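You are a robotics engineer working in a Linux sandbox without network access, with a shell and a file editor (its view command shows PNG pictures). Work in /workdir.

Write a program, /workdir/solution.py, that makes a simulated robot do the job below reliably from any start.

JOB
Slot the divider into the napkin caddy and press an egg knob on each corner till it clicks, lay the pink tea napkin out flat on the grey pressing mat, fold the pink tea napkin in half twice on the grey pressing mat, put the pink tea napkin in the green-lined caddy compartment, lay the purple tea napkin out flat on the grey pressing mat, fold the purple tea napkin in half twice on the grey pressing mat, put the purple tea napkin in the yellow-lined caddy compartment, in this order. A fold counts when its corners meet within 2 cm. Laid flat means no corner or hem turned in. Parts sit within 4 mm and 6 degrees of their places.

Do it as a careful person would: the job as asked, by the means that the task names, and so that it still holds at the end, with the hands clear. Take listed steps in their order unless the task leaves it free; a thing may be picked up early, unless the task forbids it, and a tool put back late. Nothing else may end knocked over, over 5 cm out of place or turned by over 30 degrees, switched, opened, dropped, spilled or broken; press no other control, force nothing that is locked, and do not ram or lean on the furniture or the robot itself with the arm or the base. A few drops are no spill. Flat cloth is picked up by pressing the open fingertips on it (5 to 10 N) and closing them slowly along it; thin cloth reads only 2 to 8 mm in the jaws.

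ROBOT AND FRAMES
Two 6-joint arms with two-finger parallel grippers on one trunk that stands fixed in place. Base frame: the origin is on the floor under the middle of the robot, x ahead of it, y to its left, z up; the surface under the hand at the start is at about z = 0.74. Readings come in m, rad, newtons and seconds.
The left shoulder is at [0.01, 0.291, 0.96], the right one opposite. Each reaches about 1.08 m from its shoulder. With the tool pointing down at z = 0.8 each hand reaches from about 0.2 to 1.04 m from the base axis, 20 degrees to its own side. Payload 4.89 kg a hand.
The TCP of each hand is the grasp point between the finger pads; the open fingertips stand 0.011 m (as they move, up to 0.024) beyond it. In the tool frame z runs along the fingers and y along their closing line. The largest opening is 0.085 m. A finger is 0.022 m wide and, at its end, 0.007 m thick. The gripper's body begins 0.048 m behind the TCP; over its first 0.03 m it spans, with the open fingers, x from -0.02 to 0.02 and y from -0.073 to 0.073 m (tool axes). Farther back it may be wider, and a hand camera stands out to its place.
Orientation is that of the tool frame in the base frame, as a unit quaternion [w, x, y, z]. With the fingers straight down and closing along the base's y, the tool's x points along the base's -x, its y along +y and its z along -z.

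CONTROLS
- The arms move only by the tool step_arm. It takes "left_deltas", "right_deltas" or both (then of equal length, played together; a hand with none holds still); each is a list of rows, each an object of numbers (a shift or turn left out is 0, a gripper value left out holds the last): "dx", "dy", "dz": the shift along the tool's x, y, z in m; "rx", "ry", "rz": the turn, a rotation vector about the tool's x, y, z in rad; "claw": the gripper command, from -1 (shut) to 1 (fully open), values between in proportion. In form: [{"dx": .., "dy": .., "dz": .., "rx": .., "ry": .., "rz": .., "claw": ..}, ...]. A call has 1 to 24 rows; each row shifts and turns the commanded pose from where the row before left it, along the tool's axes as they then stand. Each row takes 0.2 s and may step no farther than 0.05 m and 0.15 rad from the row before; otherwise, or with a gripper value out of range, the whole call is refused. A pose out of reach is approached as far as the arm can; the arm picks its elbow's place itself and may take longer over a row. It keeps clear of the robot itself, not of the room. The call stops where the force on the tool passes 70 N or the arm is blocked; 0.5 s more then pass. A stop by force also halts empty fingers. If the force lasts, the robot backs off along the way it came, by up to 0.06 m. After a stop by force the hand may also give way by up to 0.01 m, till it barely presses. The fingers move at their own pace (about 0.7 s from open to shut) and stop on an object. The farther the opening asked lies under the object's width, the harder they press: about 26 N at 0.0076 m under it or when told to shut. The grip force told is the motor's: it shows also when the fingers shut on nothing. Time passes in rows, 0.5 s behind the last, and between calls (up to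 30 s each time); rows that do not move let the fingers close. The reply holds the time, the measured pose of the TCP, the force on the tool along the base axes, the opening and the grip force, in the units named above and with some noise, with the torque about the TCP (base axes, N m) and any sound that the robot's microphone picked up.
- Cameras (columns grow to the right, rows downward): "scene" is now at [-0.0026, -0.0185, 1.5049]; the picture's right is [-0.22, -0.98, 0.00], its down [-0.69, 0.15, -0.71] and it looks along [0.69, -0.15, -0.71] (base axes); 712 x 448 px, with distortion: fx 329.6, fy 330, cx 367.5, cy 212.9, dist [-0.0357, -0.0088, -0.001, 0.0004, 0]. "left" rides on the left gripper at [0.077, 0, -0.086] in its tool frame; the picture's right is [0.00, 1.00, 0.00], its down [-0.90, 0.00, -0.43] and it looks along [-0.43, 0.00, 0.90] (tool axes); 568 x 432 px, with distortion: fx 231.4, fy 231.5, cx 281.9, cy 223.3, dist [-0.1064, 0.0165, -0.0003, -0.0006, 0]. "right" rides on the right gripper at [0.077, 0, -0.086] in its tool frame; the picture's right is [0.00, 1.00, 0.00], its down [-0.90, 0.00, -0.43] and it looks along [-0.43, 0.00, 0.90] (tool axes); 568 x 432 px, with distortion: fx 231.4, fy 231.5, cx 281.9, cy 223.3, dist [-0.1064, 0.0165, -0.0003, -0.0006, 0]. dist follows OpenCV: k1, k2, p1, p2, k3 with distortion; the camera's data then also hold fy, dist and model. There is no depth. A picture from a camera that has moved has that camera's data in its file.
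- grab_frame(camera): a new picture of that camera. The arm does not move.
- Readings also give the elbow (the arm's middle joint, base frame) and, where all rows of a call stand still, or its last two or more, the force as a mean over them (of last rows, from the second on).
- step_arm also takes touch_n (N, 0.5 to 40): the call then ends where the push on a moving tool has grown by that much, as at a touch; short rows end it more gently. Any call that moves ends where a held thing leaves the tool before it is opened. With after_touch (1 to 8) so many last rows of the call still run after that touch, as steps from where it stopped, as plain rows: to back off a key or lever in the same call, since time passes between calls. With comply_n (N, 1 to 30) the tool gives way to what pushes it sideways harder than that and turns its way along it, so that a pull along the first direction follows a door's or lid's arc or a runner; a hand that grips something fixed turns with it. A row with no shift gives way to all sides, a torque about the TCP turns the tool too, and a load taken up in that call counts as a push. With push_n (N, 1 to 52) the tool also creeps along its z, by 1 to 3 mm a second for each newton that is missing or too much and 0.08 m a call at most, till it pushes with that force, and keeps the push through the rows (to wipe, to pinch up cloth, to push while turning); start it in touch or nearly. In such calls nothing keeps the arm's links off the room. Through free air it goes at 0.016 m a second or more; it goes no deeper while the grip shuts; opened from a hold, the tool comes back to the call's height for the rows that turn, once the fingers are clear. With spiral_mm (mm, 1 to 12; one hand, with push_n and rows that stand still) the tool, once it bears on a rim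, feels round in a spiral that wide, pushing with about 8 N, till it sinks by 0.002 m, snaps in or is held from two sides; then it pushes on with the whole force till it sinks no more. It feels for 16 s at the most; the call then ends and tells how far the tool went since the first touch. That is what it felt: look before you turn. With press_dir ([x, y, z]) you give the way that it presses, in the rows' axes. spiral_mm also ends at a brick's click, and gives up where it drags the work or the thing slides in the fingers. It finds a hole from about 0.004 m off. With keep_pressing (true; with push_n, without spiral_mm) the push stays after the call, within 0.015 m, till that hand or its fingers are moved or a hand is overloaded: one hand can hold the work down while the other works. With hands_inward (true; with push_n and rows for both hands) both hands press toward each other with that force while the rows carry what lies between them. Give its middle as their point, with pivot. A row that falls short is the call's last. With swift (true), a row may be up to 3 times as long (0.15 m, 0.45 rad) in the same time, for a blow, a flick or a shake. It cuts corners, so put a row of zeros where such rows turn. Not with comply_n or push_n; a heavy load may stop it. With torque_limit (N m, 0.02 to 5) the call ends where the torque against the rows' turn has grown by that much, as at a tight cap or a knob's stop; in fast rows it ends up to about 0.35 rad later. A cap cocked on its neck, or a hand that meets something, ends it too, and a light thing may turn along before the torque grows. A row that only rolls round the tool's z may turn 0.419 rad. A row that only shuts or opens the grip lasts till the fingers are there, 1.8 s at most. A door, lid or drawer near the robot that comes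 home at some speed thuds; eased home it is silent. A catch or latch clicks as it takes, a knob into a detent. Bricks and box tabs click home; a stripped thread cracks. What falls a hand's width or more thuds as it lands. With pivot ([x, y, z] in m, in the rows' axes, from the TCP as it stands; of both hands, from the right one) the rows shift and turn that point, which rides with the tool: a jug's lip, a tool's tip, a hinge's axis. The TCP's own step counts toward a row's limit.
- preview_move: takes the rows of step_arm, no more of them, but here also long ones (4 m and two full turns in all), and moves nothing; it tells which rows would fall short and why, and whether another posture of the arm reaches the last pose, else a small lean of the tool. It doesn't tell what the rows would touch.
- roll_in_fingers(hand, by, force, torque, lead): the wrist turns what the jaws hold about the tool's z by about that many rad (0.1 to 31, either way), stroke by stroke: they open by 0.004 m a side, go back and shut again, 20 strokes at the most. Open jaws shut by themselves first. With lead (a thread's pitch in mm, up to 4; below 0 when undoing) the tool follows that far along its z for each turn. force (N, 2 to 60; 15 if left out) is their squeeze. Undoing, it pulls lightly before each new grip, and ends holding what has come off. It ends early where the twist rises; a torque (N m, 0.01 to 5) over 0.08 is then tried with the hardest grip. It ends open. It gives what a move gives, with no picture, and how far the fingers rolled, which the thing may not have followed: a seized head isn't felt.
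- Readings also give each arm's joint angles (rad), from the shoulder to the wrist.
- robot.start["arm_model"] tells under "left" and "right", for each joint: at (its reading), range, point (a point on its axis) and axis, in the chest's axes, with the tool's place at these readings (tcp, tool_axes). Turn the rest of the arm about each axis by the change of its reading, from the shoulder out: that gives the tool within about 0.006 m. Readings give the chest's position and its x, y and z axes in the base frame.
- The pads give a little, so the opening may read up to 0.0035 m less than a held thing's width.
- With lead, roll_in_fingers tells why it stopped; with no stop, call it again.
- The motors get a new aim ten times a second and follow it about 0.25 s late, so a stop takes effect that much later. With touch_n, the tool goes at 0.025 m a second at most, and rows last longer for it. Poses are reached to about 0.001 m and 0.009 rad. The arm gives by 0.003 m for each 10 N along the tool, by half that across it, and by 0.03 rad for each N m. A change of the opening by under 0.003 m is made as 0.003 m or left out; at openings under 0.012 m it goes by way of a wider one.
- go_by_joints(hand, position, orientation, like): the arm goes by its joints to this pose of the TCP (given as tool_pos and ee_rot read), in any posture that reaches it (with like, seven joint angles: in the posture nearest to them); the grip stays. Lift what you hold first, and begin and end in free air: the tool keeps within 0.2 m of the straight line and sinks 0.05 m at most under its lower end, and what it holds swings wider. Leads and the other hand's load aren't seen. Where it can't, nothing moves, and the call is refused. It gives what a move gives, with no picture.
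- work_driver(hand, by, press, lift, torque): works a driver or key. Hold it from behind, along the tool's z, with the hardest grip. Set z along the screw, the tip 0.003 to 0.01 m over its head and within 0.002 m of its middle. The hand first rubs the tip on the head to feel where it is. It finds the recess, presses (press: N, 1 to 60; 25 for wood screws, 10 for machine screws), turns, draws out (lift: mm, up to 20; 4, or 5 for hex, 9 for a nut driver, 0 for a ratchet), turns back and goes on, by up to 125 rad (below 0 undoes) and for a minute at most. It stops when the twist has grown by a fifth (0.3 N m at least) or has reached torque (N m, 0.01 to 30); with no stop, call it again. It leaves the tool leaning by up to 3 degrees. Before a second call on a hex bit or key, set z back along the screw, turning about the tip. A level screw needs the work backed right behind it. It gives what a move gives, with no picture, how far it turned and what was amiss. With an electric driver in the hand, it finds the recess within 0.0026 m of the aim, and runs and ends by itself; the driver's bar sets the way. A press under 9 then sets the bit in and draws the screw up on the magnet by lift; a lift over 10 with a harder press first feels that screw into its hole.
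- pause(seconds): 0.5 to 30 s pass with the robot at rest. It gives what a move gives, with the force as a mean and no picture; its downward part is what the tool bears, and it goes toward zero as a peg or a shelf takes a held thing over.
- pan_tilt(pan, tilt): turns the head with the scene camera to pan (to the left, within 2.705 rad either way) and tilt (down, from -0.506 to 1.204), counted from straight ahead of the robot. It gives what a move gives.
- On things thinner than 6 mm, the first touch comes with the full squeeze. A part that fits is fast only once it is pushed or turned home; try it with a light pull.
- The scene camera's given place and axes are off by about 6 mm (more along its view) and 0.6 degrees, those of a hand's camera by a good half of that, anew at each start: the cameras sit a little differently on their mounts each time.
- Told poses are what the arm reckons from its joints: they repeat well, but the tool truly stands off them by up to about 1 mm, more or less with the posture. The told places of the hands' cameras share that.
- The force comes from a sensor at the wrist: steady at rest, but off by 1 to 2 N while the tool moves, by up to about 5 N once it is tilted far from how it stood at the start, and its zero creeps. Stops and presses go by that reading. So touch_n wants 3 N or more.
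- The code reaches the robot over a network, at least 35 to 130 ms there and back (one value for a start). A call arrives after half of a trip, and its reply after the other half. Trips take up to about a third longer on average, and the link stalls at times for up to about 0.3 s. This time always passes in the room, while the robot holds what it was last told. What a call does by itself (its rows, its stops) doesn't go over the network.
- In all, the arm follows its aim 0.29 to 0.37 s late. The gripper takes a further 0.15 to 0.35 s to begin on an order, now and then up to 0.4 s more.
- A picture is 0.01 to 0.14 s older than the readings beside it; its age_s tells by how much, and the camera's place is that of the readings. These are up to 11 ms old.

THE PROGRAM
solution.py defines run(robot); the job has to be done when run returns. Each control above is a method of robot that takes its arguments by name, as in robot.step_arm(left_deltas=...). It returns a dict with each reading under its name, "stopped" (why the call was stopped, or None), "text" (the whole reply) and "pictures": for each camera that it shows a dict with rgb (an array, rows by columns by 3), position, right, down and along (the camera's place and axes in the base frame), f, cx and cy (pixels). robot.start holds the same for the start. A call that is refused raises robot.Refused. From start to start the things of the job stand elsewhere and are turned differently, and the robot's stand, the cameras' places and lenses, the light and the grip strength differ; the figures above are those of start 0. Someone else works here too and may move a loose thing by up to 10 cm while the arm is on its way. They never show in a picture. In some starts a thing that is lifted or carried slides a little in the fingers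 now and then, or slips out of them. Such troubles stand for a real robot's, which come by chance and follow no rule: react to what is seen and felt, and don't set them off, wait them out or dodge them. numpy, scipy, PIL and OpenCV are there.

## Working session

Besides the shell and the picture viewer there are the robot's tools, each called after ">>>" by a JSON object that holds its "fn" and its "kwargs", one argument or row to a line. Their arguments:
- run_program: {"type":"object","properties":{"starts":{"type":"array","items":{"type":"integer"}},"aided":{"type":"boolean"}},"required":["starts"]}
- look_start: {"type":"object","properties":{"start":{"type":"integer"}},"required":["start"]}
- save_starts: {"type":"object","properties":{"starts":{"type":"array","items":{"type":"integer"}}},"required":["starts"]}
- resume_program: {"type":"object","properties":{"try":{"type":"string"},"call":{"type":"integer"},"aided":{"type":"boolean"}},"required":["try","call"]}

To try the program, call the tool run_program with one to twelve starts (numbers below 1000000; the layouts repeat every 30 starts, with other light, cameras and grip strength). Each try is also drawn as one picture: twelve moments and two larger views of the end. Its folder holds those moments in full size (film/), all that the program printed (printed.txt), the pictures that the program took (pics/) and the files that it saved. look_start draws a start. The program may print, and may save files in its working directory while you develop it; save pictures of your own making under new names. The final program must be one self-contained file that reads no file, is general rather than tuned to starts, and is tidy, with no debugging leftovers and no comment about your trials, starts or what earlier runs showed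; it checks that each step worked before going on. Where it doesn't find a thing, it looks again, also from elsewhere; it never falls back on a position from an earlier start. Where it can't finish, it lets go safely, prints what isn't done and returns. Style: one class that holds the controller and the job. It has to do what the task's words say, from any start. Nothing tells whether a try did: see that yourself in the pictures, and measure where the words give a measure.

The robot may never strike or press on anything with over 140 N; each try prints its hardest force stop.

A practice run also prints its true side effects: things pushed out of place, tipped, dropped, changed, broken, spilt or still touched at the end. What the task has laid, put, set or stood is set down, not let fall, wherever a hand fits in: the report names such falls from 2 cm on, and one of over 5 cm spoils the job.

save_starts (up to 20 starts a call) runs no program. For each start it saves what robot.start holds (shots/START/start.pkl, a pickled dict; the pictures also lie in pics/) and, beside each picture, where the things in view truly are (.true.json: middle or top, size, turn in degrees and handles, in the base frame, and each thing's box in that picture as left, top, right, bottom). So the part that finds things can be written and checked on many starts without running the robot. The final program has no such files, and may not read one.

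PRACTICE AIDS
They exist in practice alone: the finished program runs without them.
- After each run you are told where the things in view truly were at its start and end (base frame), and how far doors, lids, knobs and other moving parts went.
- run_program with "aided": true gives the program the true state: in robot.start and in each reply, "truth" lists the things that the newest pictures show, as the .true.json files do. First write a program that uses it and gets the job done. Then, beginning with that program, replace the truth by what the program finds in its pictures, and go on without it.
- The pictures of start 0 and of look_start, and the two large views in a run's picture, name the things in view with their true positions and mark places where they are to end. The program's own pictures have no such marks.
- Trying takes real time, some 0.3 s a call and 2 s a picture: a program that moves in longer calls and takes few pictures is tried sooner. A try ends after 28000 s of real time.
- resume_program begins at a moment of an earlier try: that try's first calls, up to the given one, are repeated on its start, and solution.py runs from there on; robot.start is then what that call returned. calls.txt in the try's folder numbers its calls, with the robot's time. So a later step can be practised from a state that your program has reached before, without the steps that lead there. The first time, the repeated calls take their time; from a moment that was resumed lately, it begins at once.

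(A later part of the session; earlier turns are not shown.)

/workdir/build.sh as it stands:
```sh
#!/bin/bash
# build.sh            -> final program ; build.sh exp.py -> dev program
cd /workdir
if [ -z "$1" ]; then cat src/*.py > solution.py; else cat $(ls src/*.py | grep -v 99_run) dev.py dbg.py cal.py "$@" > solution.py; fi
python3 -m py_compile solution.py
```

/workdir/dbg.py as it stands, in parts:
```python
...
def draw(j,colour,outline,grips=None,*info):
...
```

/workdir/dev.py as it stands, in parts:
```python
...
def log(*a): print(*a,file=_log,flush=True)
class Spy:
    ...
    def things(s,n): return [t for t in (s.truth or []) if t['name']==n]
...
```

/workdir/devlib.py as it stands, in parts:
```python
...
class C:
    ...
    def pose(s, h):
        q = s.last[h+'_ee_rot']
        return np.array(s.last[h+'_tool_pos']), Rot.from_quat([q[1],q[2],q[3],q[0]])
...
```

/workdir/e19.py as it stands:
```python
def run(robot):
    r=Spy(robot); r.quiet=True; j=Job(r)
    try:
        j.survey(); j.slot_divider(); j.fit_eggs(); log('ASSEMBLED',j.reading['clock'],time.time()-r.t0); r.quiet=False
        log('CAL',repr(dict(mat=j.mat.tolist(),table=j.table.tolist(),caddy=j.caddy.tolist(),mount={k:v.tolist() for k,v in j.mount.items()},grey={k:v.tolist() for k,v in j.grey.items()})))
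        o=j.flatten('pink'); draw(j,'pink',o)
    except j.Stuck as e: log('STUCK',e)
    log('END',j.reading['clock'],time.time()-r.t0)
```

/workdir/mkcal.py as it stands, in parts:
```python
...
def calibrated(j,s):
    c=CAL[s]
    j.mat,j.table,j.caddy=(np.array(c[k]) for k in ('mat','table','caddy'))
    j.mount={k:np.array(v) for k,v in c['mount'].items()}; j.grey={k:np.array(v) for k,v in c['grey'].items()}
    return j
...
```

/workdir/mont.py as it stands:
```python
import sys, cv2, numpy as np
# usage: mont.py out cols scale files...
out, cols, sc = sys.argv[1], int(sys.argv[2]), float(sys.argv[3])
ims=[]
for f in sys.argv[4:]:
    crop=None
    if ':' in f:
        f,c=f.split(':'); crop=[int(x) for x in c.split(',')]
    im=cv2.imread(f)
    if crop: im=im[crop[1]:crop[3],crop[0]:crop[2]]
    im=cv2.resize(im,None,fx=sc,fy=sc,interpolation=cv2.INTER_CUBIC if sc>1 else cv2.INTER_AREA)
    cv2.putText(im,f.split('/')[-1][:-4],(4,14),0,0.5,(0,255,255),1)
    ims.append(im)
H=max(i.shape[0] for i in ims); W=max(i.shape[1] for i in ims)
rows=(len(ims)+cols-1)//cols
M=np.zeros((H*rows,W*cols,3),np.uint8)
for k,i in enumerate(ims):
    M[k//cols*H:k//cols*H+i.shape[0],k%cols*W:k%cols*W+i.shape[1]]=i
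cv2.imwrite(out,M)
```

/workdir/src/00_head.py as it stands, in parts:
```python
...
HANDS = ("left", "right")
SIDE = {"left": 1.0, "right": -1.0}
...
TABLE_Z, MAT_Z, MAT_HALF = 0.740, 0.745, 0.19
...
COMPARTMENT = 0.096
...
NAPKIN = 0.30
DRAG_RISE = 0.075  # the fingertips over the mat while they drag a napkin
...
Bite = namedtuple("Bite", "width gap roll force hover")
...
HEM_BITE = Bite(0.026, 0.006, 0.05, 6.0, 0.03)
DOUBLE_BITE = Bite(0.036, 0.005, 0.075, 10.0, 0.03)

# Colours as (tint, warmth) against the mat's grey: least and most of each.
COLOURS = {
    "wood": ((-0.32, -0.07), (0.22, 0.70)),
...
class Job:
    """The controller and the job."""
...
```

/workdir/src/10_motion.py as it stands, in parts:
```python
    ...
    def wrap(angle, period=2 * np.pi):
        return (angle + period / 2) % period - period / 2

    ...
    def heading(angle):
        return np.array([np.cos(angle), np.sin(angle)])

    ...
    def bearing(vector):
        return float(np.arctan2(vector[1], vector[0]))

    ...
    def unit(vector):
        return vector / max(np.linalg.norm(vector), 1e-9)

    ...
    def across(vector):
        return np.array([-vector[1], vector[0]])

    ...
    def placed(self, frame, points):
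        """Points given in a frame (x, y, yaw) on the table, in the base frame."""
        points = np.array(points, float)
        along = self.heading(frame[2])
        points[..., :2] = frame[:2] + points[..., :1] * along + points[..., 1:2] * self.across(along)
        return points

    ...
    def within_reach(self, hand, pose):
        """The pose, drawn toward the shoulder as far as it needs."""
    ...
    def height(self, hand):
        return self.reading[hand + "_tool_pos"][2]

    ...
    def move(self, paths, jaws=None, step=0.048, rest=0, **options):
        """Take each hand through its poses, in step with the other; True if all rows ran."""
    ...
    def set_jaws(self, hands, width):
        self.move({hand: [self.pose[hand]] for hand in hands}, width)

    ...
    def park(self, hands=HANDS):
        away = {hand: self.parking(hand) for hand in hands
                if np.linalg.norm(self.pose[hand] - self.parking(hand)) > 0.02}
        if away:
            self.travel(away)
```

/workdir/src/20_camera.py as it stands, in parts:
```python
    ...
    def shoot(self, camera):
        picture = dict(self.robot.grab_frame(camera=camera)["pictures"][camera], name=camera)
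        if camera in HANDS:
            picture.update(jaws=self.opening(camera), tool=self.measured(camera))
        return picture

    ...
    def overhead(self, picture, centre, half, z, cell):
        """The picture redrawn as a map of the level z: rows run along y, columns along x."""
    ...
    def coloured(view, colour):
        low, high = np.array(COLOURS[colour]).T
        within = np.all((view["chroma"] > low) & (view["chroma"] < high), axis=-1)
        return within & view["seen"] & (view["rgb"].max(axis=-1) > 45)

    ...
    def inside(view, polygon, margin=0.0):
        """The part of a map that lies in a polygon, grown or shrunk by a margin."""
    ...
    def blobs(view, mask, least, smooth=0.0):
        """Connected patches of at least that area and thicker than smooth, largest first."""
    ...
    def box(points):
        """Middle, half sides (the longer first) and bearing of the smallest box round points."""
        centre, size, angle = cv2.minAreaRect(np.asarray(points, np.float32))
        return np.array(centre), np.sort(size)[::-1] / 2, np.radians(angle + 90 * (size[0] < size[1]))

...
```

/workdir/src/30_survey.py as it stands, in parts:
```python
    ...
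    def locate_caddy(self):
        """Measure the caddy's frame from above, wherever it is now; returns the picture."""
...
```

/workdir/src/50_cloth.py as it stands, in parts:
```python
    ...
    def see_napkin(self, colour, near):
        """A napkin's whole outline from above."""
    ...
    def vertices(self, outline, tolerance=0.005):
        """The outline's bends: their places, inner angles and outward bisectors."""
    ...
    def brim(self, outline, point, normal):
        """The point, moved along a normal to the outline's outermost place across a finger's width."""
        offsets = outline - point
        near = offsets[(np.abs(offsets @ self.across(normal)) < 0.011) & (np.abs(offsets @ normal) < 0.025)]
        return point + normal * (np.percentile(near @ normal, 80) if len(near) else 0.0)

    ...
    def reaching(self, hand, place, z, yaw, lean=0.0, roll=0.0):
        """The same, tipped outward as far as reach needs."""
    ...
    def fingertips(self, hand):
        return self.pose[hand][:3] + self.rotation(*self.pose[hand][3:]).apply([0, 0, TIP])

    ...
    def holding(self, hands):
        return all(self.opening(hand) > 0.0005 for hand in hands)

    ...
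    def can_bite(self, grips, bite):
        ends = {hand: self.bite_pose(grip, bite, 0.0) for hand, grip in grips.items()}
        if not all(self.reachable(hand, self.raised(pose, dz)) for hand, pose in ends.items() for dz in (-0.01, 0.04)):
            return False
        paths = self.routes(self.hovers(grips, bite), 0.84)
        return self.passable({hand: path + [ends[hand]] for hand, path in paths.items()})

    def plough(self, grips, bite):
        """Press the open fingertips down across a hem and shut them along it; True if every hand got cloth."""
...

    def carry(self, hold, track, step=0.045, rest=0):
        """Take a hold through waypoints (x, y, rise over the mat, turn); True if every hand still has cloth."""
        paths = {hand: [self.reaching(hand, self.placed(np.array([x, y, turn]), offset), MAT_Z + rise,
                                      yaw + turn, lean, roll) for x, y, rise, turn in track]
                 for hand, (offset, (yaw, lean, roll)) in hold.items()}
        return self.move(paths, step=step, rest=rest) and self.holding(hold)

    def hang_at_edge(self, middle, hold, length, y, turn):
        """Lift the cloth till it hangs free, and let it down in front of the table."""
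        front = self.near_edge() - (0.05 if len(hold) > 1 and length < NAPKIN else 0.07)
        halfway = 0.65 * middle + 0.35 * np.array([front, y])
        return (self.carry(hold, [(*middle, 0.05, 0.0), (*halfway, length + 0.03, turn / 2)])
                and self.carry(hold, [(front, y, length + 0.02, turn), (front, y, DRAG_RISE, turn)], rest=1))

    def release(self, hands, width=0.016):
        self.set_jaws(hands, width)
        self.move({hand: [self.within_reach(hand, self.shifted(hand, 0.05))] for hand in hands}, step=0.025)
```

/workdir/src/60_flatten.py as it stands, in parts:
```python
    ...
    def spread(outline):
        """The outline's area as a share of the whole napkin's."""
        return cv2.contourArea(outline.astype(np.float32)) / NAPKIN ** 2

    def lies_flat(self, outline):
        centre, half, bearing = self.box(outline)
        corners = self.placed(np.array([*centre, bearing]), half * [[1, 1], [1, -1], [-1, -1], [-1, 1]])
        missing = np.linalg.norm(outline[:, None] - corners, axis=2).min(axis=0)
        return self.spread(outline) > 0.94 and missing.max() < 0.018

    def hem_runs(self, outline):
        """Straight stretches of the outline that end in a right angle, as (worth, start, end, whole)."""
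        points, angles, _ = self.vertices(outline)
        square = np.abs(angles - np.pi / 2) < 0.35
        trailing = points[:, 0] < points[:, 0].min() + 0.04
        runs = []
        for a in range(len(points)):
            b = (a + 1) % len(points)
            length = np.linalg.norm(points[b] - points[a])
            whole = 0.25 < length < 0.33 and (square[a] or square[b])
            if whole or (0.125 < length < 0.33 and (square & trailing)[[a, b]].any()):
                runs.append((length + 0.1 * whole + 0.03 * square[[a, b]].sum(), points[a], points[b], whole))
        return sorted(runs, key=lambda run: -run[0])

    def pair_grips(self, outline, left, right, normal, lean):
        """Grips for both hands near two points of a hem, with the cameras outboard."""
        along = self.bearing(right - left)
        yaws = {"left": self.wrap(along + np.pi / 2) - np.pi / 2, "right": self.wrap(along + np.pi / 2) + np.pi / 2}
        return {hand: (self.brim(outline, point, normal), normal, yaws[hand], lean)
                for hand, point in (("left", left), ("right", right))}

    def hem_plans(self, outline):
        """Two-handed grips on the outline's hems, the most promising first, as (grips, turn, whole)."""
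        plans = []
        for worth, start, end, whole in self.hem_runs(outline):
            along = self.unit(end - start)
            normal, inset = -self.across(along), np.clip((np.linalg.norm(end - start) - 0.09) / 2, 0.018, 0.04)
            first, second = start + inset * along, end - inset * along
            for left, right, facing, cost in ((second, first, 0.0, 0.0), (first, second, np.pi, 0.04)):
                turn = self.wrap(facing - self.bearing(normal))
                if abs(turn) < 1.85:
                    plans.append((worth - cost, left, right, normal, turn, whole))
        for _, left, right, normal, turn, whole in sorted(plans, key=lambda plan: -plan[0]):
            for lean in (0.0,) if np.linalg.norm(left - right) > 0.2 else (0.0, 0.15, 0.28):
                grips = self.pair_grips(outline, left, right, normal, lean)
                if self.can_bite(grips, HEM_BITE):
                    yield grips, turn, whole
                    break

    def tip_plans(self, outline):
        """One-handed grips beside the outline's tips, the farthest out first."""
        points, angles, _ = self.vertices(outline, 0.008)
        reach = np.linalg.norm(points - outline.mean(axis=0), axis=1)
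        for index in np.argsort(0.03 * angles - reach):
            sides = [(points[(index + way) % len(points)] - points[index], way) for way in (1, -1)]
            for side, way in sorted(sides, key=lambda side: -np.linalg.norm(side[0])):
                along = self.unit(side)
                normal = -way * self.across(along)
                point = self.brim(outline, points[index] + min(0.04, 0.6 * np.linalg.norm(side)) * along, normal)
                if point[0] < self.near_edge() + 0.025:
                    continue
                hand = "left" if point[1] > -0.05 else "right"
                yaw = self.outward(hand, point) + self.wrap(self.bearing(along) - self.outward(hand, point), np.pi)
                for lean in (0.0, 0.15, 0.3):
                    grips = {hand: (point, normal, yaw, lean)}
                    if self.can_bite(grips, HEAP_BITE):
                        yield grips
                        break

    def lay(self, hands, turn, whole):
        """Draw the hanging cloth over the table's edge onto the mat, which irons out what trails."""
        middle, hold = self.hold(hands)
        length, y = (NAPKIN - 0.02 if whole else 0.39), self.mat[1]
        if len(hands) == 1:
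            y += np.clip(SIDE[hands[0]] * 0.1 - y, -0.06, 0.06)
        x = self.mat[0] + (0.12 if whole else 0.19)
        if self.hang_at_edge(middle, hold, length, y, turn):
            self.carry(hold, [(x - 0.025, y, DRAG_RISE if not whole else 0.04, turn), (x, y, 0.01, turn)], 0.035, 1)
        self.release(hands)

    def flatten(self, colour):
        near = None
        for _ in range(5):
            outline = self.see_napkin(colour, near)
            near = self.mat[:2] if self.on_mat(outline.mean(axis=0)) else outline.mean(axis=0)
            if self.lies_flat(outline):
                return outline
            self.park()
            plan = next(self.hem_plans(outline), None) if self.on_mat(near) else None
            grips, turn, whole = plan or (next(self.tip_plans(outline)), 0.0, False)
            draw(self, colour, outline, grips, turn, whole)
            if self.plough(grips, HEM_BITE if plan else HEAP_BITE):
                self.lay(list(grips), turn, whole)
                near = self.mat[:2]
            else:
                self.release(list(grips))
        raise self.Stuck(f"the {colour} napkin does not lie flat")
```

View /workdir/tmp/m.png

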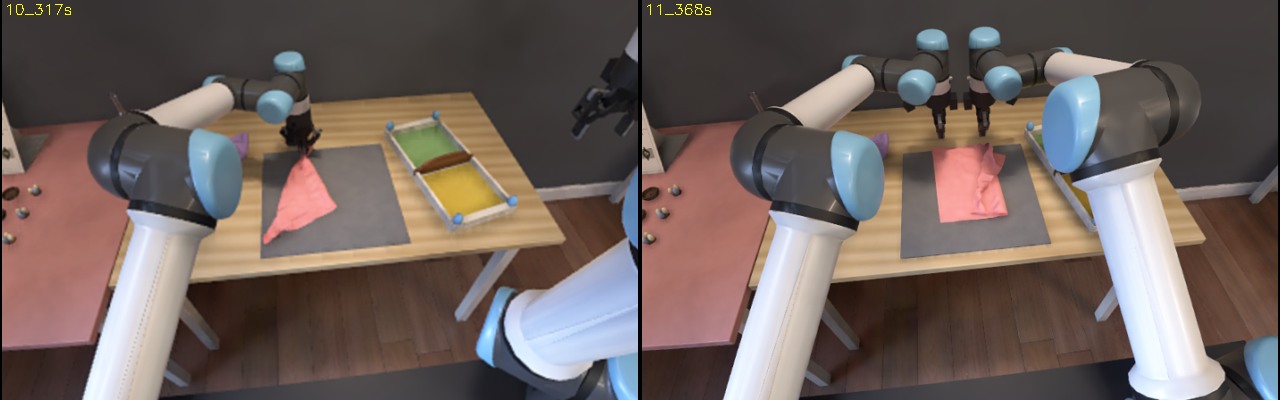

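```bash
cd /workdir && python3 - <<'E'
s=open('src/60_flatten.py').read()
old=s[s.index('    def hem_runs'):s.index('    def tip_plans')]
new='''    def hem_runs(self, outline):
        """Straight stretches of the outline as (worth, start, end, whole). Right angles mark a hem,
        and so does trailing, since what trailed in the last lay hung lowest."""
        points, angles, _ = self.vertices(outline)
        square = np.abs(angles - np.pi / 2) < 0.35
        trailing = points[:, 0] < points[:, 0].min() + 0.04
        runs = []
        for a in range(len(points)):
            ends = [a, (a + 1) % len(points)]
            length = np.linalg.norm(np.subtract(*points[ends]))
            whole = 0.25 < length < 0.32 and square[ends].any() and self.spread(outline) > 0.45
            if length > 0.115:
                worth = min(length, 0.6 - length) + 0.1 * whole + 0.04 * square[ends].sum()
                runs.append((worth + 0.1 * (trailing[ends].any() and not whole), *points[ends], whole))
        return runs

    def pair_grips(self, outline, left, right, normal, bite):
        """Grips for both hands near two points of a hem, cameras outboard, leaning as room and reach
        need; None if there are none."""
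        along = self.wrap(self.bearing(right - left) + np.pi / 2)
        points = {"left": self.brim(outline, left, normal), "right": self.brim(outline, right, normal)}
        for leans in LEANS:
            grips = {hand: (points[hand], normal, along - SIDE[hand] * np.pi / 2, lean)
                     for hand, lean in zip(HANDS, leans)}
            if self.can_bite(grips, bite):
                return grips
        return None

    def hem_plans(self, outline):
        """Two-handed grips on the outline's hems, the most promising first, as (grips, turn, whole)."""
        plans = []
        for worth, start, end, whole in self.hem_runs(outline):
            along = self.unit(end - start)
            normal, inset = -self.across(along), np.clip((np.linalg.norm(end - start) - 0.10) / 2, 0.015, 0.04)
            first, second = start + inset * along, end - inset * along
            for left, right, facing, cost in ((second, first, 0.0, 0.0), (first, second, np.pi, 0.04 * whole)):
                turn = self.wrap(facing - self.bearing(normal))
                if abs(turn) < 1.85:
                    plans.append((worth - cost - 0.005 * abs(turn), left, right, normal, turn, whole))
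        for _, left, right, normal, turn, whole in sorted(plans, key=lambda plan: -plan[0]):
            grips = self.pair_grips(outline, left, right, normal, HEM_BITE)
            if grips:
                yield grips, turn, whole

'''
s=s.replace(old,new)
s=s.replace("x = self.mat[0] + (0.12 if whole else 0.19)","x = self.mat[0] + (0.12 if whole else 0.14 if len(hands) > 1 else 0.19)")
s=s.replace("for _ in range(5):","for _ in range(8):")
s=s.replace("self.carry(hold, [(x - 0.025, y, DRAG_RISE if not whole else 0.04, turn), (x, y, 0.01, turn)], 0.035, 1)","self.carry(hold, [(x - 0.12, y, DRAG_RISE, turn), (x - 0.02, y, 0.03, turn), (x, y, 0.01, turn)], 0.04, 1)")
open('src/60_flatten.py','w').write(s)
s=open('src/00_head.py').read()
s=s.replace('''DOUBLE_BITE = Bite(0.036, 0.005, 0.075, 10.0, 0.03)
''','''DOUBLE_BITE = Bite(0.036, 0.005, 0.075, 10.0, 0.03)
# How the left and the right hand may lean away from each other, the best first.
LEANS = ((0, 0), (0.15, 0.15), (0.27, 0.27), (-0.15, 0), (0, -0.15), (0.1, 0.42), (0.42, 0.1), (-0.3, 0), (0, -0.3))
''')
open('src/00_head.py','w').write(s)
s=open('src/50_cloth.py').read()
old=s[s.index('    def carry(self'):s.index('    def hang_at_edge')]
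new='''    def held_pose(self, hand, hold, x, y, rise, turn, tilt=0.0):
        """A hand's pose with the hold's middle at a place over the mat, turned, and tipped toward +x."""
        offset, (yaw, *slant) = hold[hand]
        place = self.placed(np.array([x, y, turn]), offset)
        return self.reaching(hand, place, MAT_Z + rise, yaw + turn, *(slant + tilt * self.heading(-yaw - turn)))

    def carry(self, hold, track, step=0.045, rest=0):
        """Take a hold through waypoints; True if every hand still has cloth."""
        paths = {hand: [self.held_pose(hand, hold, *point) for point in track] for hand in hold}
        return self.move(paths, step=step, rest=rest) and self.holding(hold)

'''
s=s.replace(old,new)
old=s[s.index('    def release(self'):]
new='''    def release(self, hands, width=0.016):
        """Open a little and draw the fingers off the cloth along their length."""
        self.set_jaws(hands, width)
        back = {hand: self.pose[hand] - np.append(self.aim[hand][1].apply([0, 0, 0.04]), [0, 0, 0]) for hand in hands}
        self.move({hand: [self.within_reach(hand, pose)] for hand, pose in back.items()}, step=0.02)

'''
s=s.replace(old,new)
open('src/50_cloth.py','w').write(s)
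E
cat > src/70_fold.py <<'E'
    # -------------------------------------------------------------- folding

    def side(self, outline, toward):
        """The outward normal of the outline's side that faces a bearing, and that side's two
        corners, the left one first as seen from outside."""
        normal = self.heading(toward + self.wrap(self.box(outline)[2] - toward, np.pi / 2))
        corners = [outline[np.argmax(outline @ (normal + way * self.across(normal)))] for way in (-1, 1)]
        return normal, np.array(corners)

    def trailing_corners(self, colour, near):
        """The left and right corner of the edge that lies nearest to the robot, from the hands' cameras."""
        corners = []
        for hand in HANDS:
            view = self.overhead(self.shoot(hand), near, 0.22, MAT_Z, 0.001)
            patches = self.blobs(view, self.coloured(view, colour) & self.inside(view, self.table), 0.002, 0.003)
            if not patches:
                return None
            points = view["xy"][patches[0]]
            points = points[points[:, 0] < points[:, 0].min() + 0.06]
            corners.append(points[np.argmax(points @ [-1, SIDE[hand]])])
        return np.array(corners)

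    def fold(self, colour, outline, second):
        """Take one side with both hands, lay the other half down ahead of it and bring the held side
        back onto the trailing one, corners on corners. False if the cloth was missed or lost."""
        bite = DOUBLE_BITE if second else HEM_BITE
        normal, corners = self.side(outline, np.pi / 2 if second else np.pi)
        along = self.unit(corners[1] - corners[0])
        insets = (0.014, 0.036) if second else (0.045, 0.045)
        self.park()
        grips = self.pair_grips(outline, corners[0] + insets[0] * along, corners[1] - insets[1] * along, normal, bite)
        draw(self, colour, outline, grips, 'fold', second)
        if grips is None:
            return False
        if not self.plough(grips, bite):
            self.release(HANDS)
            return False
        middle, hold = self.hold(HANDS)
        turn = self.wrap(np.pi / 2 - self.bearing(-along))
        held = self.placed(np.array([0, 0, turn]), corners - middle)
        inset = bite.width - bite.gap
        length = NAPKIN - inset
        radius = NAPKIN / 2 - inset - 0.003
        x, y = self.mat[:2] + ([-0.12, 0] if second else [-0.16, 0])
        track = [(x + length - 0.035, y, DRAG_RISE, turn), (x + NAPKIN / 2 + 0.005, y, radius, turn)]
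        lower = None
        if self.hang_at_edge(middle, hold, length, y, turn) and self.carry(hold, track, 0.03, 2):
            lower = self.trailing_corners(colour, (x, y))
            log('lower', lower, 'expected', x, y, 'held', held); truth(self)
        if lower is not None:
            swing = self.wrap(self.bearing(lower[0] - lower[1]) - np.pi / 2)
            weights = np.array([0.0, 1.0] if second else [0.5, 0.5])
            goal = weights @ (lower - self.placed(np.array([0, 0, swing]), held))
            back = self.heading(swing)
            arc = [(*(goal + radius * (1 - np.sin(angle)) * back), max(radius * np.cos(angle), 0.011), turn + swing,
                    0.5 * angle * second) for angle in np.linspace(0, np.pi / 2, 5)]
            self.carry(hold, arc, 0.025, 2)
            self.shoot('right'); truth(self)
        self.release(HANDS)
        return lower is not None

    # -------------------------------------------------------------- stowing

    def stow(self, colour, outline, sign):
        """Take the folded napkin by its spine and draw it over the caddy's wall into a compartment."""
        normal, corners = self.side(outline, 0.0)
        centre = self.placed(self.caddy, [sign * COMPARTMENT, 0.0])
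        inward = self.wrap(self.caddy[2], np.pi) - np.pi / 2
        turn = self.wrap(inward - self.bearing(normal))
        grips = {"right": (self.brim(outline, corners.mean(axis=0), normal), normal, self.bearing(normal) + np.pi / 2, 0.0)}
        draw(self, colour, outline, grips, 'stow')
        self.park(["left"])
        if not self.plough(grips, DOUBLE_BITE):
            self.release(["right"])
            return False
        middle, hold = self.hold(["right"])
        way = self.heading(inward)
        track = [(*middle, 0.05, 0.0), (*(middle - 0.03 * normal), 0.17, 0.0), (*(centre - 0.135 * way), 0.17, turn),
                 (*(centre - 0.125 * way), 0.13, turn), (*(centre - 0.06 * way), 0.085, turn), (*(centre + 0.03 * way), 0.05, turn),
                 (*(centre + 0.055 * way), 0.016, turn)]
        self.carry(hold, track[:3], 0.03, 1); self.shoot('scene'); truth(self)
        self.carry(hold, track[3:], 0.025, 1)
        self.release(["right"])
        return True

E
cat >> dbg.py <<'E'
def truth(j,tag=''):
    L=j.robot.things('tea napkin')
    if not L: return
    n=min(L,key=lambda t:np.linalg.norm(np.array(t['centre'][:2])-j.fingertips('right')[:2]) if j.height('right')<1.0 else np.linalg.norm(np.array(t['centre'][:2])-j.mat[:2])); C=np.array(n['own_corners'])
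    D=lambda a,b:round(1000*np.linalg.norm(C[a]-C[b]))
    log('TRUE',tag,n['own_corners'],n['lies_open'],n['top_z'],'sides',D(0,1),D(1,2),D(2,3),D(3,0),'diag',D(0,2),D(1,3)); return C
def whole(j,colour,sign):
    o=j.flatten(colour); truth(j,'flat')
    for second in (False,True):
        j.fold(colour,o,second); o=j.see_napkin(colour,j.mat[:2]); truth(j,'fold%d'%(1+second)); log('box',2*j.box(o)[1])
    j.locate_caddy(); j.stow(colour,o,sign); o=j.see_napkin(colour,j.placed(j.caddy,[sign*COMPARTMENT,0])); draw(j,colour,o)
E
sed -i "s/o=j.flatten('pink'); draw(j,'pink',o)/whole(j,'pink',1)/" e19.py e20.py
cat > e21.py <<'E'
def run(robot):
    r=Spy(robot); j=calibrated(Job(r),7); o=j.see_napkin('pink',None)
    sq=np.vstack([np.linspace(a,b,300) for a,b in zip([[.5,-.2],[.8,-.2],[.8,.1],[.5,.1]],[[.8,-.2],[.8,.1],[.5,.1],[.5,-.2]])])
    print(j.lies_flat(sq), next(j.hem_plans(sq)))
    j.trailing_corners=lambda c,n: np.array([[.5,.1],[.5,-.2]])
    j.fold('pink',sq,False); j.fold('pink',sq*[.5,1]+[.25,0],True); j.stow('pink',sq*.5+[.3,0],1)
E
./build.sh e21.py; python3 fake.py 7; tail -42 /tmp/log.txt | cut -c1-250;  ./build.sh e19.py
```

```text
True ({'left': (array([0.8 , 0.06]), array([ 1., -0.]), -1.5707963267948966, 0), 'right': (array([ 0.8 , -0.16]), array([ 1., -0.]), 1.5707963267948966, 0)}, 0.0, True)
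  . t=0.0/0 n2 l 0.5116 0.0550 0.7705 f+0.0+0.0+0.0 o14.3 g0 r 0.5116 -0.1550 0.7705 f+0.0+0.0+0.0 o14.3 g0 {'push_n': 6.0} ['']
  . t=0.0/0 n4 l 0.5188 0.0550 0.7705 f+0.0+0.0+0.0 o2.0 g0 r 0.5188 -0.1550 0.7705 f+0.0+0.0+0.0 o2.0 g0 {'push_n': 6.0} ['']
  . t=0.0/0 n2 l 0.5188 0.0550 0.7815 f+0.0+0.0+0.0 o2.0 g0 r 0.5188 -0.1550 0.7815 f+0.0+0.0+0.0 o2.0 g0  ['']
  . t=0.0/0 n7 l 0.4625 0.0524 1.0795 f+0.0+0.0+0.0 o2.0 g0 r 0.4625 -0.1576 1.0795 f+0.0+0.0+0.0 o2.0 g0  ['']
  . t=0.0/0 n9 l 0.3581 0.0476 0.8445 f+0.0+0.0+0.0 o2.0 g0 r 0.3581 -0.1624 0.8445 f+0.0+0.0+0.0 o2.0 g0  ['']
  . t=0.0/0 n19 l 0.6468 0.0476 0.8965 f+0.0+0.0+0.0 o2.0 g0 r 0.6468 -0.1624 0.8965 f+0.0+0.0+0.0 o2.0 g0  ['']
lower [[ 0.5  0.1]
 [ 0.5 -0.2]] expected 0.49300497155285405 -0.057406982176180066 held [[-0.02  0.15]
 [-0.02 -0.15]]
  . t=0.0/0 n11 l 0.5188 0.0550 0.7805 f+0.0+0.0+0.0 o2.0 g0 r 0.5188 -0.1550 0.7805 f+0.0+0.0+0.0 o2.0 g0  ['']
  . t=0.0/0 n1 l 0.5188 0.0550 0.7805 f+0.0+0.0+0.0 o16.0 g0 r 0.5188 -0.1550 0.7805 f+0.0+0.0+0.0 o16.0 g0  ['']
  . t=0.0/0 n2 l 0.5168 0.0550 0.8204 f+0.0+0.0+0.0 o16.0 g0 r 0.5168 -0.1550 0.8204 f+0.0+0.0+0.0 o16.0 g0  ['']
  . t=0.0/0 n16 l 0.4600 0.5600 1.0800 f+0.0+0.0+0.0 o16.0 g0 r 0.4600 -0.5600 1.0800 f+0.0+0.0+0.0 o16.0 g0  ['']
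DRAW 2 pink spread 0.50 None {'left': [0.64, 0.1, -3.14, 0.0], 'right': [0.54, 0.1, 0.0, 0.0]} ('fold', True)
  . t=0.0/0 n24 l 0.6287 0.1085 0.8500 f+0.0+0.0+0.0 o36.0 g0 r 0.5328 0.0618 0.8500 f+0.0+0.0+0.0 o36.0 g0  ['']
  . t=0.0/0 n3 l 0.6360 0.0888 0.7994 f+0.0+0.0+0.0 o36.0 g0 r 0.5360 0.0888 0.7994 f+0.0+0.0+0.0 o36.0 g0  ['']
  . t=0.0/0 n2 l 0.6360 0.0888 0.7704 f+0.0+0.0+0.0 o36.0 g0 r 0.5360 0.0888 0.7704 f+0.0+0.0+0.0 o36.0 g0  ['']
  . t=0.0/0 n3 l 0.6360 0.0888 0.7704 f+0.0+0.0+0.0 o36.0 g0 r 0.5360 0.0888 0.7704 f+0.0+0.0+0.0 o36.0 g0 {'push_n': 10.0} ['']
  . t=0.0/0 n2 l 0.6360 0.0807 0.7704 f+0.0+0.0+0.0 o19.8 g0 r 0.5360 0.0807 0.7704 f+0.0+0.0+0.0 o19.8 g0 {'push_n': 10.0} ['']
  . t=0.0/0 n4 l 0.6360 0.0708 0.7704 f+0.0+0.0+0.0 o2.0 g0 r 0.5360 0.0708 0.7704 f+0.0+0.0+0.0 o2.0 g0 {'push_n': 10.0} ['']
  . t=0.0/0 n2 l 0.6360 0.0708 0.7814 f+0.0+0.0+0.0 o2.0 g0 r 0.5360 0.0708 0.7814 f+0.0+0.0+0.0 o2.0 g0  ['']
  . t=0.0/0 n7 l 0.5407 0.0614 1.0684 f+0.0+0.0+0.0 o2.0 g0 r 0.4700 -0.0093 1.0684 f+0.0+0.0+0.0 o2.0 g0  ['']
  . t=0.0/0 n12 l 0.3575 -0.0074 0.8444 f+0.0+0.0+0.0 o2.0 g0 r 0.3575 -0.1074 0.8444 f+0.0+0.0+0.0 o2.0 g0  ['']
  . t=0.0/0 n19 l 0.6862 -0.0074 0.8854 f+0.0+0.0+0.0 o2.0 g0 r 0.6862 -0.1074 0.8854 f+0.0+0.0+0.0 o2.0 g0  ['']
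lower [[ 0.5  0.1]
 [ 0.5 -0.2]] expected 0.5330049715528541 -0.057406982176180066 held [[-0.031  0.064]
 [-0.031 -0.086]]
  . t=0.0/0 n14 l 0.5124 -0.0640 0.7720 f+0.0+0.0+0.0 o2.0 g0 r 0.5124 -0.1640 0.7720 f+0.0+0.0+0.0 o2.0 g0  ['']
  . t=0.0/0 n1 l 0.5124 -0.0640 0.7720 f+0.0+0.0+0.0 o16.0 g0 r 0.5124 -0.1640 0.7720 f+0.0+0.0+0.0 o16.0 g0  ['']
  . t=0.0/0 n2 l 0.4821 -0.0640 0.7981 f+0.0+0.0+0.0 o16.0 g0 r 0.4821 -0.1640 0.7981 f+0.0+0.0+0.0 o16.0 g0  ['']
DRAW 3 pink spread 0.25 None {'right': [0.7, -0.02, 1.57, 0.0]} ('stow',)
  . t=0.0/0 n19 l 0.4600 0.5600 1.0800 f+0.0+0.0+0.0 o16.0 g0  ['']
  . t=0.0/0 n10 r 0.6888 -0.0250 0.7994 f+0.0+0.0+0.0 o36.0 g0  ['']
  . t=0.0/0 n2 r 0.6888 -0.0250 0.7704 f+0.0+0.0+0.0 o36.0 g0  ['']
  . t=0.0/0 n3 r 0.6888 -0.0250 0.7704 f+0.0+0.0+0.0 o36.0 g0 {'push_n': 10.0} ['']
  . t=0.0/0 n2 r 0.6807 -0.0250 0.7704 f+0.0+0.0+0.0 o19.8 g0 {'push_n': 10.0} ['']
  . t=0.0/0 n4 r 0.6708 -0.0250 0.7704 f+0.0+0.0+0.0 o2.0 g0 {'push_n': 10.0} ['']
  . t=0.0/0 n2 r 0.6708 -0.0250 0.7814 f+0.0+0.0+0.0 o2.0 g0  ['']
  . t=0.0/0 n18 r 0.7680 -0.2555 0.9394 f+0.0+0.0+0.0 o2.0 g0  ['']
  . t=0.0/0 n13 r 0.8110 -0.4406 0.7854 f+0.0+0.0+0.0 o2.0 g0  ['']
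  . t=0.0/0 n1 r 0.8110 -0.4406 0.7854 f+0.0+0.0+0.0 o16.0 g0  ['']
  . t=0.0/0 n2 r 0.8117 -0.4435 0.8253 f+0.0+0.0+0.0 o16.0 g0  ['']
```

>>> {"fn": "run_program", "kwargs": {
  "starts": [0,1,2,13],
  "aided": true
}}

```text
start 0: the program ran to its end; ended at 429 s after 228 calls; force stops 0; side effects: none; picture: runs/041_start0/film.png
truly, at the start (base frame, m): napkin caddy middle [0.802, -0.688, 0.76], turned 112.0 degrees; caddy divider middle [0.772, -0.32, 0.771], turned -90.0 degrees; egg knob middle [0.674, -0.368, 0.76], turned -83.0 degrees; egg knob middle [0.857, -0.403, 0.76], turned -33.0 degrees; egg knob middle [0.615, -0.31, 0.76], turned 168.0 degrees; egg knob middle [0.827, -0.196, 0.76], turned -70.0 degrees; tea napkin middle [0.609, 0.068, 0.763], its own corners [[0.644, 0.151, 0.741], [0.631, 0.048, 0.741], [0.604, -0.032, 0.742], [0.643, 0.07, 0.794]], 17% lying open; grey pressing mat top [0.703, -0.308, 0.745], turned -90.0 degrees; green-lined caddy compartment top [0.892, -0.652, 0.748], turned 112.0 degrees; tea napkin middle [0.905, 0.035, 0.754], its own corners [[0.802, 0.122, 0.749], [0.829, 0.036, 0.742], [1.003, -0.017, 0.741], [0.987, 0.09, 0.741]], 31% lying open; yellow-lined caddy compartment top [0.713, -0.723, 0.748], turned 112.0 degrees
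truly, at the end (base frame, m): napkin caddy middle [0.805, -0.687, 0.76], turned 112.0 degrees; caddy divider middle [0.805, -0.687, 0.778], turned -68.0 degrees; egg knob middle [0.653, -0.838, 0.788], turned -118.0 degrees; tea napkin middle [0.718, -0.253, 0.751], its own corners [[0.929, -0.247, 0.756], [0.642, -0.243, 0.745], [0.526, -0.272, 0.746], [0.664, -0.195, 0.747]], 38% lying open; grey pressing mat top [0.703, -0.308, 0.745], turned -90.0 degrees; tea napkin middle [0.905, 0.035, 0.754], its own corners [[0.802, 0.122, 0.749], [0.829, 0.036, 0.742], [1.003, -0.017, 0.741], [0.987, 0.09, 0.741]], 31% lying open; yellow-lined caddy compartment top [0.715, -0.723, 0.748], turned 112.0 degrees

start 1: the program ran to its end; ended at 365 s after 216 calls; force stops 10, the hardest at 109 N; side effects: none; picture: runs/041_start1/film.png
truly, at the start (base frame, m): napkin caddy middle [0.735, -0.41, 0.76], turned 103.0 degrees; caddy divider middle [0.626, -0.058, 0.771], turned -107.0 degrees; egg knob middle [0.527, -0.169, 0.76], turned -25.0 degrees; egg knob middle [0.458, 0.077, 0.76], turned 8.0 degrees; egg knob middle [0.41, -0.016, 0.76], turned 54.0 degrees; egg knob middle [0.504, -0.08, 0.76], turned -94.0 degrees; tea napkin middle [0.468, 0.323, 0.756], its own corners [[0.513, 0.409, 0.742], [0.477, 0.322, 0.741], [0.428, 0.212, 0.741], [0.498, 0.331, 0.762]], 18% lying open; grey pressing mat top [0.553, -0.058, 0.745], turned -90.0 degrees; green-lined caddy compartment top [0.828, -0.389, 0.748], turned 103.0 degrees; tea napkin middle [0.73, 0.24, 0.756], its own corners [[0.617, 0.238, 0.756], [0.694, 0.216, 0.741], [0.834, 0.196, 0.741], [0.72, 0.296, 0.769]], 23% lying open; yellow-lined caddy compartment top [0.641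, -0.431, 0.748], turned 103.0 degrees
truly, at the end (base frame, m): napkin caddy middle [0.735, -0.41, 0.76], turned 103.0 degrees; caddy divider middle [0.735, -0.409, 0.778], turned -77.0 degrees; egg knob middle [0.527, -0.169, 0.76], turned -25.0 degrees; egg knob middle [0.448, 0.096, 0.76], turned 4.0 degrees; egg knob middle [0.908, -0.285, 0.788], turned 19.0 degrees; egg knob middle [0.504, -0.08, 0.76], turned -94.0 degrees; tea napkin middle [0.468, 0.323, 0.756], its own corners [[0.513, 0.409, 0.742], [0.477, 0.322, 0.741], [0.428, 0.212, 0.741], [0.498, 0.331, 0.762]], 18% lying open; grey pressing mat top [0.553, -0.058, 0.745], turned -90.0 degrees; green-lined caddy compartment top [0.829, -0.389, 0.748], turned 103.0 degrees; tea napkin middle [0.73, 0.24, 0.756], its own corners [[0.617, 0.238, 0.756], [0.694, 0.216, 0.741], [0.834, 0.196, 0.741], [0.72, 0.296, 0.769]], 23% lying open; yellow-lined caddy compartment top [0.641, -0.431, 0.748], turned 103.0 degrees

start 2: the program ran to its end; ended at 375 s after 201 calls; force stops 0; side effects: none; picture: runs/041_start2/film.png
truly, at the start (base frame, m): napkin caddy middle [0.704, -0.336, 0.76], turned -97.0 degrees; caddy divider middle [0.677, -0.044, 0.771], turned -86.0 degrees; egg knob middle [0.633, -0.05, 0.76], turned 84.0 degrees; egg knob middle [0.46, 0.0, 0.76], turned 44.0 degrees; egg knob middle [0.568, -0.091, 0.76], turned 28.0 degrees; egg knob middle [0.632, 0.128, 0.76], turned -126.0 degrees; tea napkin middle [0.491, 0.344, 0.76], its own corners [[0.537, 0.441, 0.742], [0.51, 0.34, 0.741], [0.443, 0.229, 0.741], [0.511, 0.358, 0.785]], 20% lying open; grey pressing mat top [0.603, -0.008, 0.745], turned -90.0 degrees; green-lined caddy compartment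 top [0.609, -0.324, 0.748], turned -97.0 degrees; tea napkin middle [0.789, 0.329, 0.757], its own corners [[0.682, 0.341, 0.752], [0.764, 0.299, 0.741], [0.88, 0.268, 0.741], [0.781, 0.383, 0.741]], 19% lying open; yellow-lined caddy compartment top [0.8, -0.347, 0.748], turned -97.0 degrees
truly, at the end (base frame, m): napkin caddy middle [0.705, -0.335, 0.76], turned -97.0 degrees; caddy divider middle [0.706, -0.335, 0.778], turned -97.0 degrees; egg knob middle [0.889, -0.443, 0.788], turned 60.0 degrees; egg knob middle [0.5, -0.394, 0.788], turned -5.0 degrees; egg knob middle [0.521, -0.228, 0.788], turned 13.0 degrees; egg knob middle [0.91, -0.276, 0.788], turned -159.0 degrees; tea napkin middle [0.684, 0.027, 0.752], its own corners [[0.802, 0.104, 0.742], [0.663, 0.084, 0.746], [0.51, -0.025, 0.746], [0.583, 0.054, 0.746]], 31% lying open; grey pressing mat top [0.603, -0.008, 0.745], turned -90.0 degrees; green-lined caddy compartment top [0.61, -0.323, 0.748], turned -97.0 degrees; tea napkin middle [0.789, 0.329, 0.757], its own corners [[0.682, 0.341, 0.752], [0.764, 0.299, 0.741], [0.88, 0.268, 0.741], [0.781, 0.383, 0.741]], 19% lying open; yellow-lined caddy compartment top [0.8, -0.347, 0.748], turned -97.0 degrees

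start 13: the program ran to its end; ended at 482 s after 256 calls; force stops 0; side effects: none; picture: runs/041_start13/film.png
truly, at the start (base frame, m): napkin caddy middle [0.895, -0.465, 0.76], turned -81.0 degrees; caddy divider middle [0.81, -0.212, 0.771], turned -89.0 degrees; egg knob middle [0.734, -0.165, 0.76], turned -4.0 degrees; egg knob middle [0.657, -0.118, 0.76], turned -159.0 degrees; egg knob middle [0.656, -0.212, 0.76], turned 10.0 degrees; egg knob middle [0.879, -0.218, 0.76], turned -106.0 degrees; tea napkin middle [0.615, 0.203, 0.759], its own corners [[0.631, 0.309, 0.745], [0.652, 0.184, 0.741], [0.594, 0.086, 0.741], [0.58, 0.136, 0.767]], 21% lying open; grey pressing mat top [0.753, -0.158, 0.745], turned -90.0 degrees; green-lined caddy compartment top [0.8, -0.48, 0.748], turned -81.0 degrees; tea napkin middle [0.898, 0.156, 0.756], its own corners [[0.797, 0.238, 0.755], [0.843, 0.17, 0.741], [0.996, 0.114, 0.741], [0.98, 0.231, 0.741]], 29% lying open; yellow-lined caddy compartment top [0.989, -0.45, 0.748], turned -81.0 degrees
truly, at the end (base frame, m): napkin caddy middle [0.895, -0.466, 0.76], turned -81.0 degrees; caddy divider middle [0.896, -0.465, 0.778], turned -81.0 degrees; egg knob middle [0.689, -0.414, 0.788], turned 168.0 degrees; tea napkin middle [0.797, -0.185, 0.75], its own corners [[0.817, -0.197, 0.746], [0.856, -0.077, 0.746], [0.688, -0.023, 0.746], [0.648, -0.309, 0.746]], 70% lying open; grey pressing mat top [0.753, -0.158, 0.745], turned -90.0 degrees; green-lined caddy compartment top [0.801, -0.481, 0.748], turned -81.0 degrees; tea napkin middle [0.898, 0.156, 0.756], its own corners [[0.797, 0.238, 0.755], [0.843, 0.17, 0.741], [0.996, 0.114, 0.741], [0.98, 0.231, 0.741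]], 29% lying open
```

```bash
cd /workdir; for s in 0 1 2 13; do echo == $s; grep -E "ASSEMBLED|STUCK|END|DRAW" runs/041_start$s/log.txt | sed 's/\[\[.*\]\]) / /' | cut -c1-200; done; python3 mont.py tmp/m.png 8 0.6 runs/041_start0/d0*.png runs/041_start2/d0*.png runs/041_start13/d0*.png; cat runs/041_start1/log.txt | cut -c1-200 | head -30; cat runs/041_start1/printed.txt | head
```

```text
== 0
ASSEMBLED 202.5 187.23096346855164
DRAW 1 pink spread 0.15 (0.17, 0.807,  {'left': [0.58, 0.01, -1.14, 0.0]} (0.0, False)
DRAW 2 pink spread 0.30 (0.31, 0.783,  {'right': [0.93, -0.27, 0.87, 0.0]} (0.0, False)
DRAW 3 pink spread 0.31 (0.31, 0.771,  {'left': [0.6, -0.19, -1.22, 0.0], 'right': [0.63, -0.27, 1.92, 0.0]} (-0.3501666581955991, np.False_)
DRAW 4 pink spread 0.53 (0.53, 0.778,  {'right': [0.81, -0.25, -0.02, 0.0]} (0.0, False)
DRAW 5 pink spread 0.37 (0.38, 0.77,  {'left': [0.69, -0.19, -0.16, 0.0], 'right': [0.79, -0.21, 2.98, -0.15]} (-1.4067217488291754, np.False_)
DRAW 6 pink spread 0.37 (0.38, 0.77,  {'left': [0.69, -0.19, -0.16, 0.0], 'right': [0.79, -0.21, 2.98, -0.15]} (-1.414194434710354, np.False_)
DRAW 7 pink spread 0.37 (0.38, 0.77,  {'left': [0.69, -0.19, -0.16, 0.0], 'right': [0.79, -0.21, 2.98, -0.15]} (-1.4100335623059927, np.False_)
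DRAW 8 pink spread 0.37 (0.38, 0.77,  {'left': [0.69, -0.19, -0.16, 0.0], 'right': [0.79, -0.21, 2.98, -0.15]} (-1.4118909858126227, np.False_)
STUCK the pink napkin does not lie flat
END 429.3 547.7131435871124
== 1
STUCK an egg knob did not click on
END 364.5 342.6917200088501
== 2
ASSEMBLED 178.2 165.50859832763672
DRAW 1 pink spread 0.18 (0.2, 0.805,  {'left': [0.54, 0.4, 1.7, 0.0]} (0.0, False)
DRAW 2 pink spread 0.30 (0.31, 0.779,  {'left': [0.77, 0.0, -2.81, 0.0], 'right': [0.67, -0.03, 0.33, 0.0]} (1.2421254222387157, np.False_)
DRAW 3 pink spread 0.30 (0.31, 0.779,  {'left': [0.78, 0.0, -2.8, 0.0], 'right': [0.67, -0.03, 0.34, 0.0]} (1.2338698525056442, np.False_)
DRAW 4 pink spread 0.30 (0.31, 0.779,  {'left': [0.77, -0.0, -2.82, 0.0], 'right': [0.67, -0.03, 0.32, 0.0]} (1.2473127413386749, np.False_)
DRAW 5 pink spread 0.30 (0.31, 0.779,  {'left': [0.77, 0.0, -2.81, 0.0], 'right': [0.67, -0.03, 0.33, 0.0]} (1.2371617766470102, np.False_)
DRAW 6 pink spread 0.30 (0.31, 0.779,  {'left': [0.77, 0.0, -2.81, 0.0], 'right': [0.67, -0.03, 0.33, 0.0]} (1.2421254318836619, np.False_)
DRAW 7 pink spread 0.30 (0.31, 0.779,  {'left': [0.77, 0.0, -2.82, 0.0], 'right': [0.67, -0.03, 0.33, 0.0]} (1.2455614538430773, np.False_)
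DRAW 8 pink spread 0.30 (0.31, 0.779,  {'left': [0.77, -0.0, -2.82, 0.0], 'right': [0.67, -0.03, 0.32, 0.0]} (1.2490457740321537, np.False_)
STUCK the pink napkin does not lie flat
END 374.9 363.58272528648376
== 13
ASSEMBLED 206.8 190.49385595321655
DRAW 1 pink spread 0.16 (0.21, 0.793,  {'left': [0.6, 0.28, 0.73, 0.0]} (0.0, False)
DRAW 2 pink spread 0.20 (0.32, 0.779,  {'right': [0.67, -0.12, -0.77, 0.0]} (0.0, False)
DRAW 3 pink spread 0.31 (0.42, 0.768,  {'right': [0.94, -0.13, 0.35, 0.15]} (0.0, False)
DRAW 4 pink spread 0.26 (0.31, 0.782,  {'right': [0.67, -0.13, -0.77, 0.0]} (0.0, False)
DRAW 5 pink spread 0.29 (0.36, 0.771,  {'right': [0.95, -0.11, 0.54, 0.15]} (0.0, False)
DRAW 6 pink spread 0.24 (0.32, 0.773,  {'right': [0.92, -0.07, 1.05, 0.15]} (0.0, False)
DRAW 7 pink spread 0.25 (0.38, 0.769,  {'right': [0.93, -0.09, 1.19, 0.3]} (0.0, False)
DRAW 8 pink spread 0.34 (0.39, 0.77,  {'left': [0.73, -0.06, -0.27, 0.15], 'right': [0.84, -0.08, 2.87, 0.15]} (-1.3021689340493539, np.False_)
STUCK the pink napkin does not lie flat
END 482.1 764.9569671154022
divider [ 0.626  -0.0572  1.2762] 0.797 caddy [ 0.7349 -0.4084  0.2198]
egg [ 0.4104 -0.0147] [0.0125 0.012 ] grip [-0.0001  0.      0.0151] taken [48.6462 34.3391] carried [40.614  29.0455] peg [ 0.9074 -0.2844] [-0.0001 -0.0015] 0.0 0.0
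egg [ 0.408  -0.0133] [0.0126 0.0121] grip [0.0007 0.     0.0149] taken [47.3423 34.3638] carried [43.3438 32.9596] peg [ 0.9078 -0.2839] [ 0.0002 -0.0008] 0.0 0.0
egg [ 0.4069 -0.0143] [0.0125 0.012 ] grip [ 0.0003 -0.      0.0147] taken [48.1161 34.2675] carried [40.2412 31.0322] peg [ 0.9064 -0.2843] [-0.001  -0.0013] 0.0 0.0
egg [ 0.4041 -0.0132] [0.0125 0.012 ] grip [-0.0003 -0.      0.0146] taken [49.1389 34.2436] carried [38.2855 28.0586] peg [ 0.9071 -0.2845] [-0.0007 -0.002 ] 0.0 0.0
egg [ 0.4027 -0.0124] [0.0125 0.012 ] grip [-0.0007  0.      0.0152] taken [47.4446 33.0524] carried [45.307  30.5565] peg [ 0.9106 -0.2843] [ 0.0029 -0.0014] 0.0 0.0
egg [0.4587 0.0785] [0.0125 0.012 ] grip [-0.0004  0.      0.0139] taken [49.8017 32.9607] carried [41.3496 31.1484] peg [ 0.9448 -0.4482] [0.     0.0006] 0.0 0.0
egg [0.4578 0.0809] [0.0124 0.0122] grip [-0.0003 -0.      0.0151] taken [49.0874 34.0697] carried [41.4327 32.3223] peg [ 0.9417 -0.4486] [-0.0034  0.0004] 0.0 0.0
egg [0.4514 0.0851] [0.0125 0.0119] grip [ 0.0002 -0.      0.0148] taken [47.724  33.1901] carried [42.3499 31.0294] peg [ 0.9429 -0.449 ] [-0.0019 -0.0001] 0.0 0.0
egg [0.4503 0.0847] [0.0125 0.012 ] grip [0.0002 0.     0.0151] taken [46.8516 32.9933] carried [39.7192 31.9437] peg [ 0.9454 -0.4482] [0.0008 0.0005] 0.0 0.0
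egg [0.4458 0.0918] [0.0125 0.0119] grip [-0.0002 -0.      0.0152] taken [47.4039 33.0671] carried [18.854  33.1938] peg [ 0.946  -0.4477] [0.001  0.0011] 0.0 0.0
STUCK an egg knob did not click on
END 364.5 342.6917200088501
```

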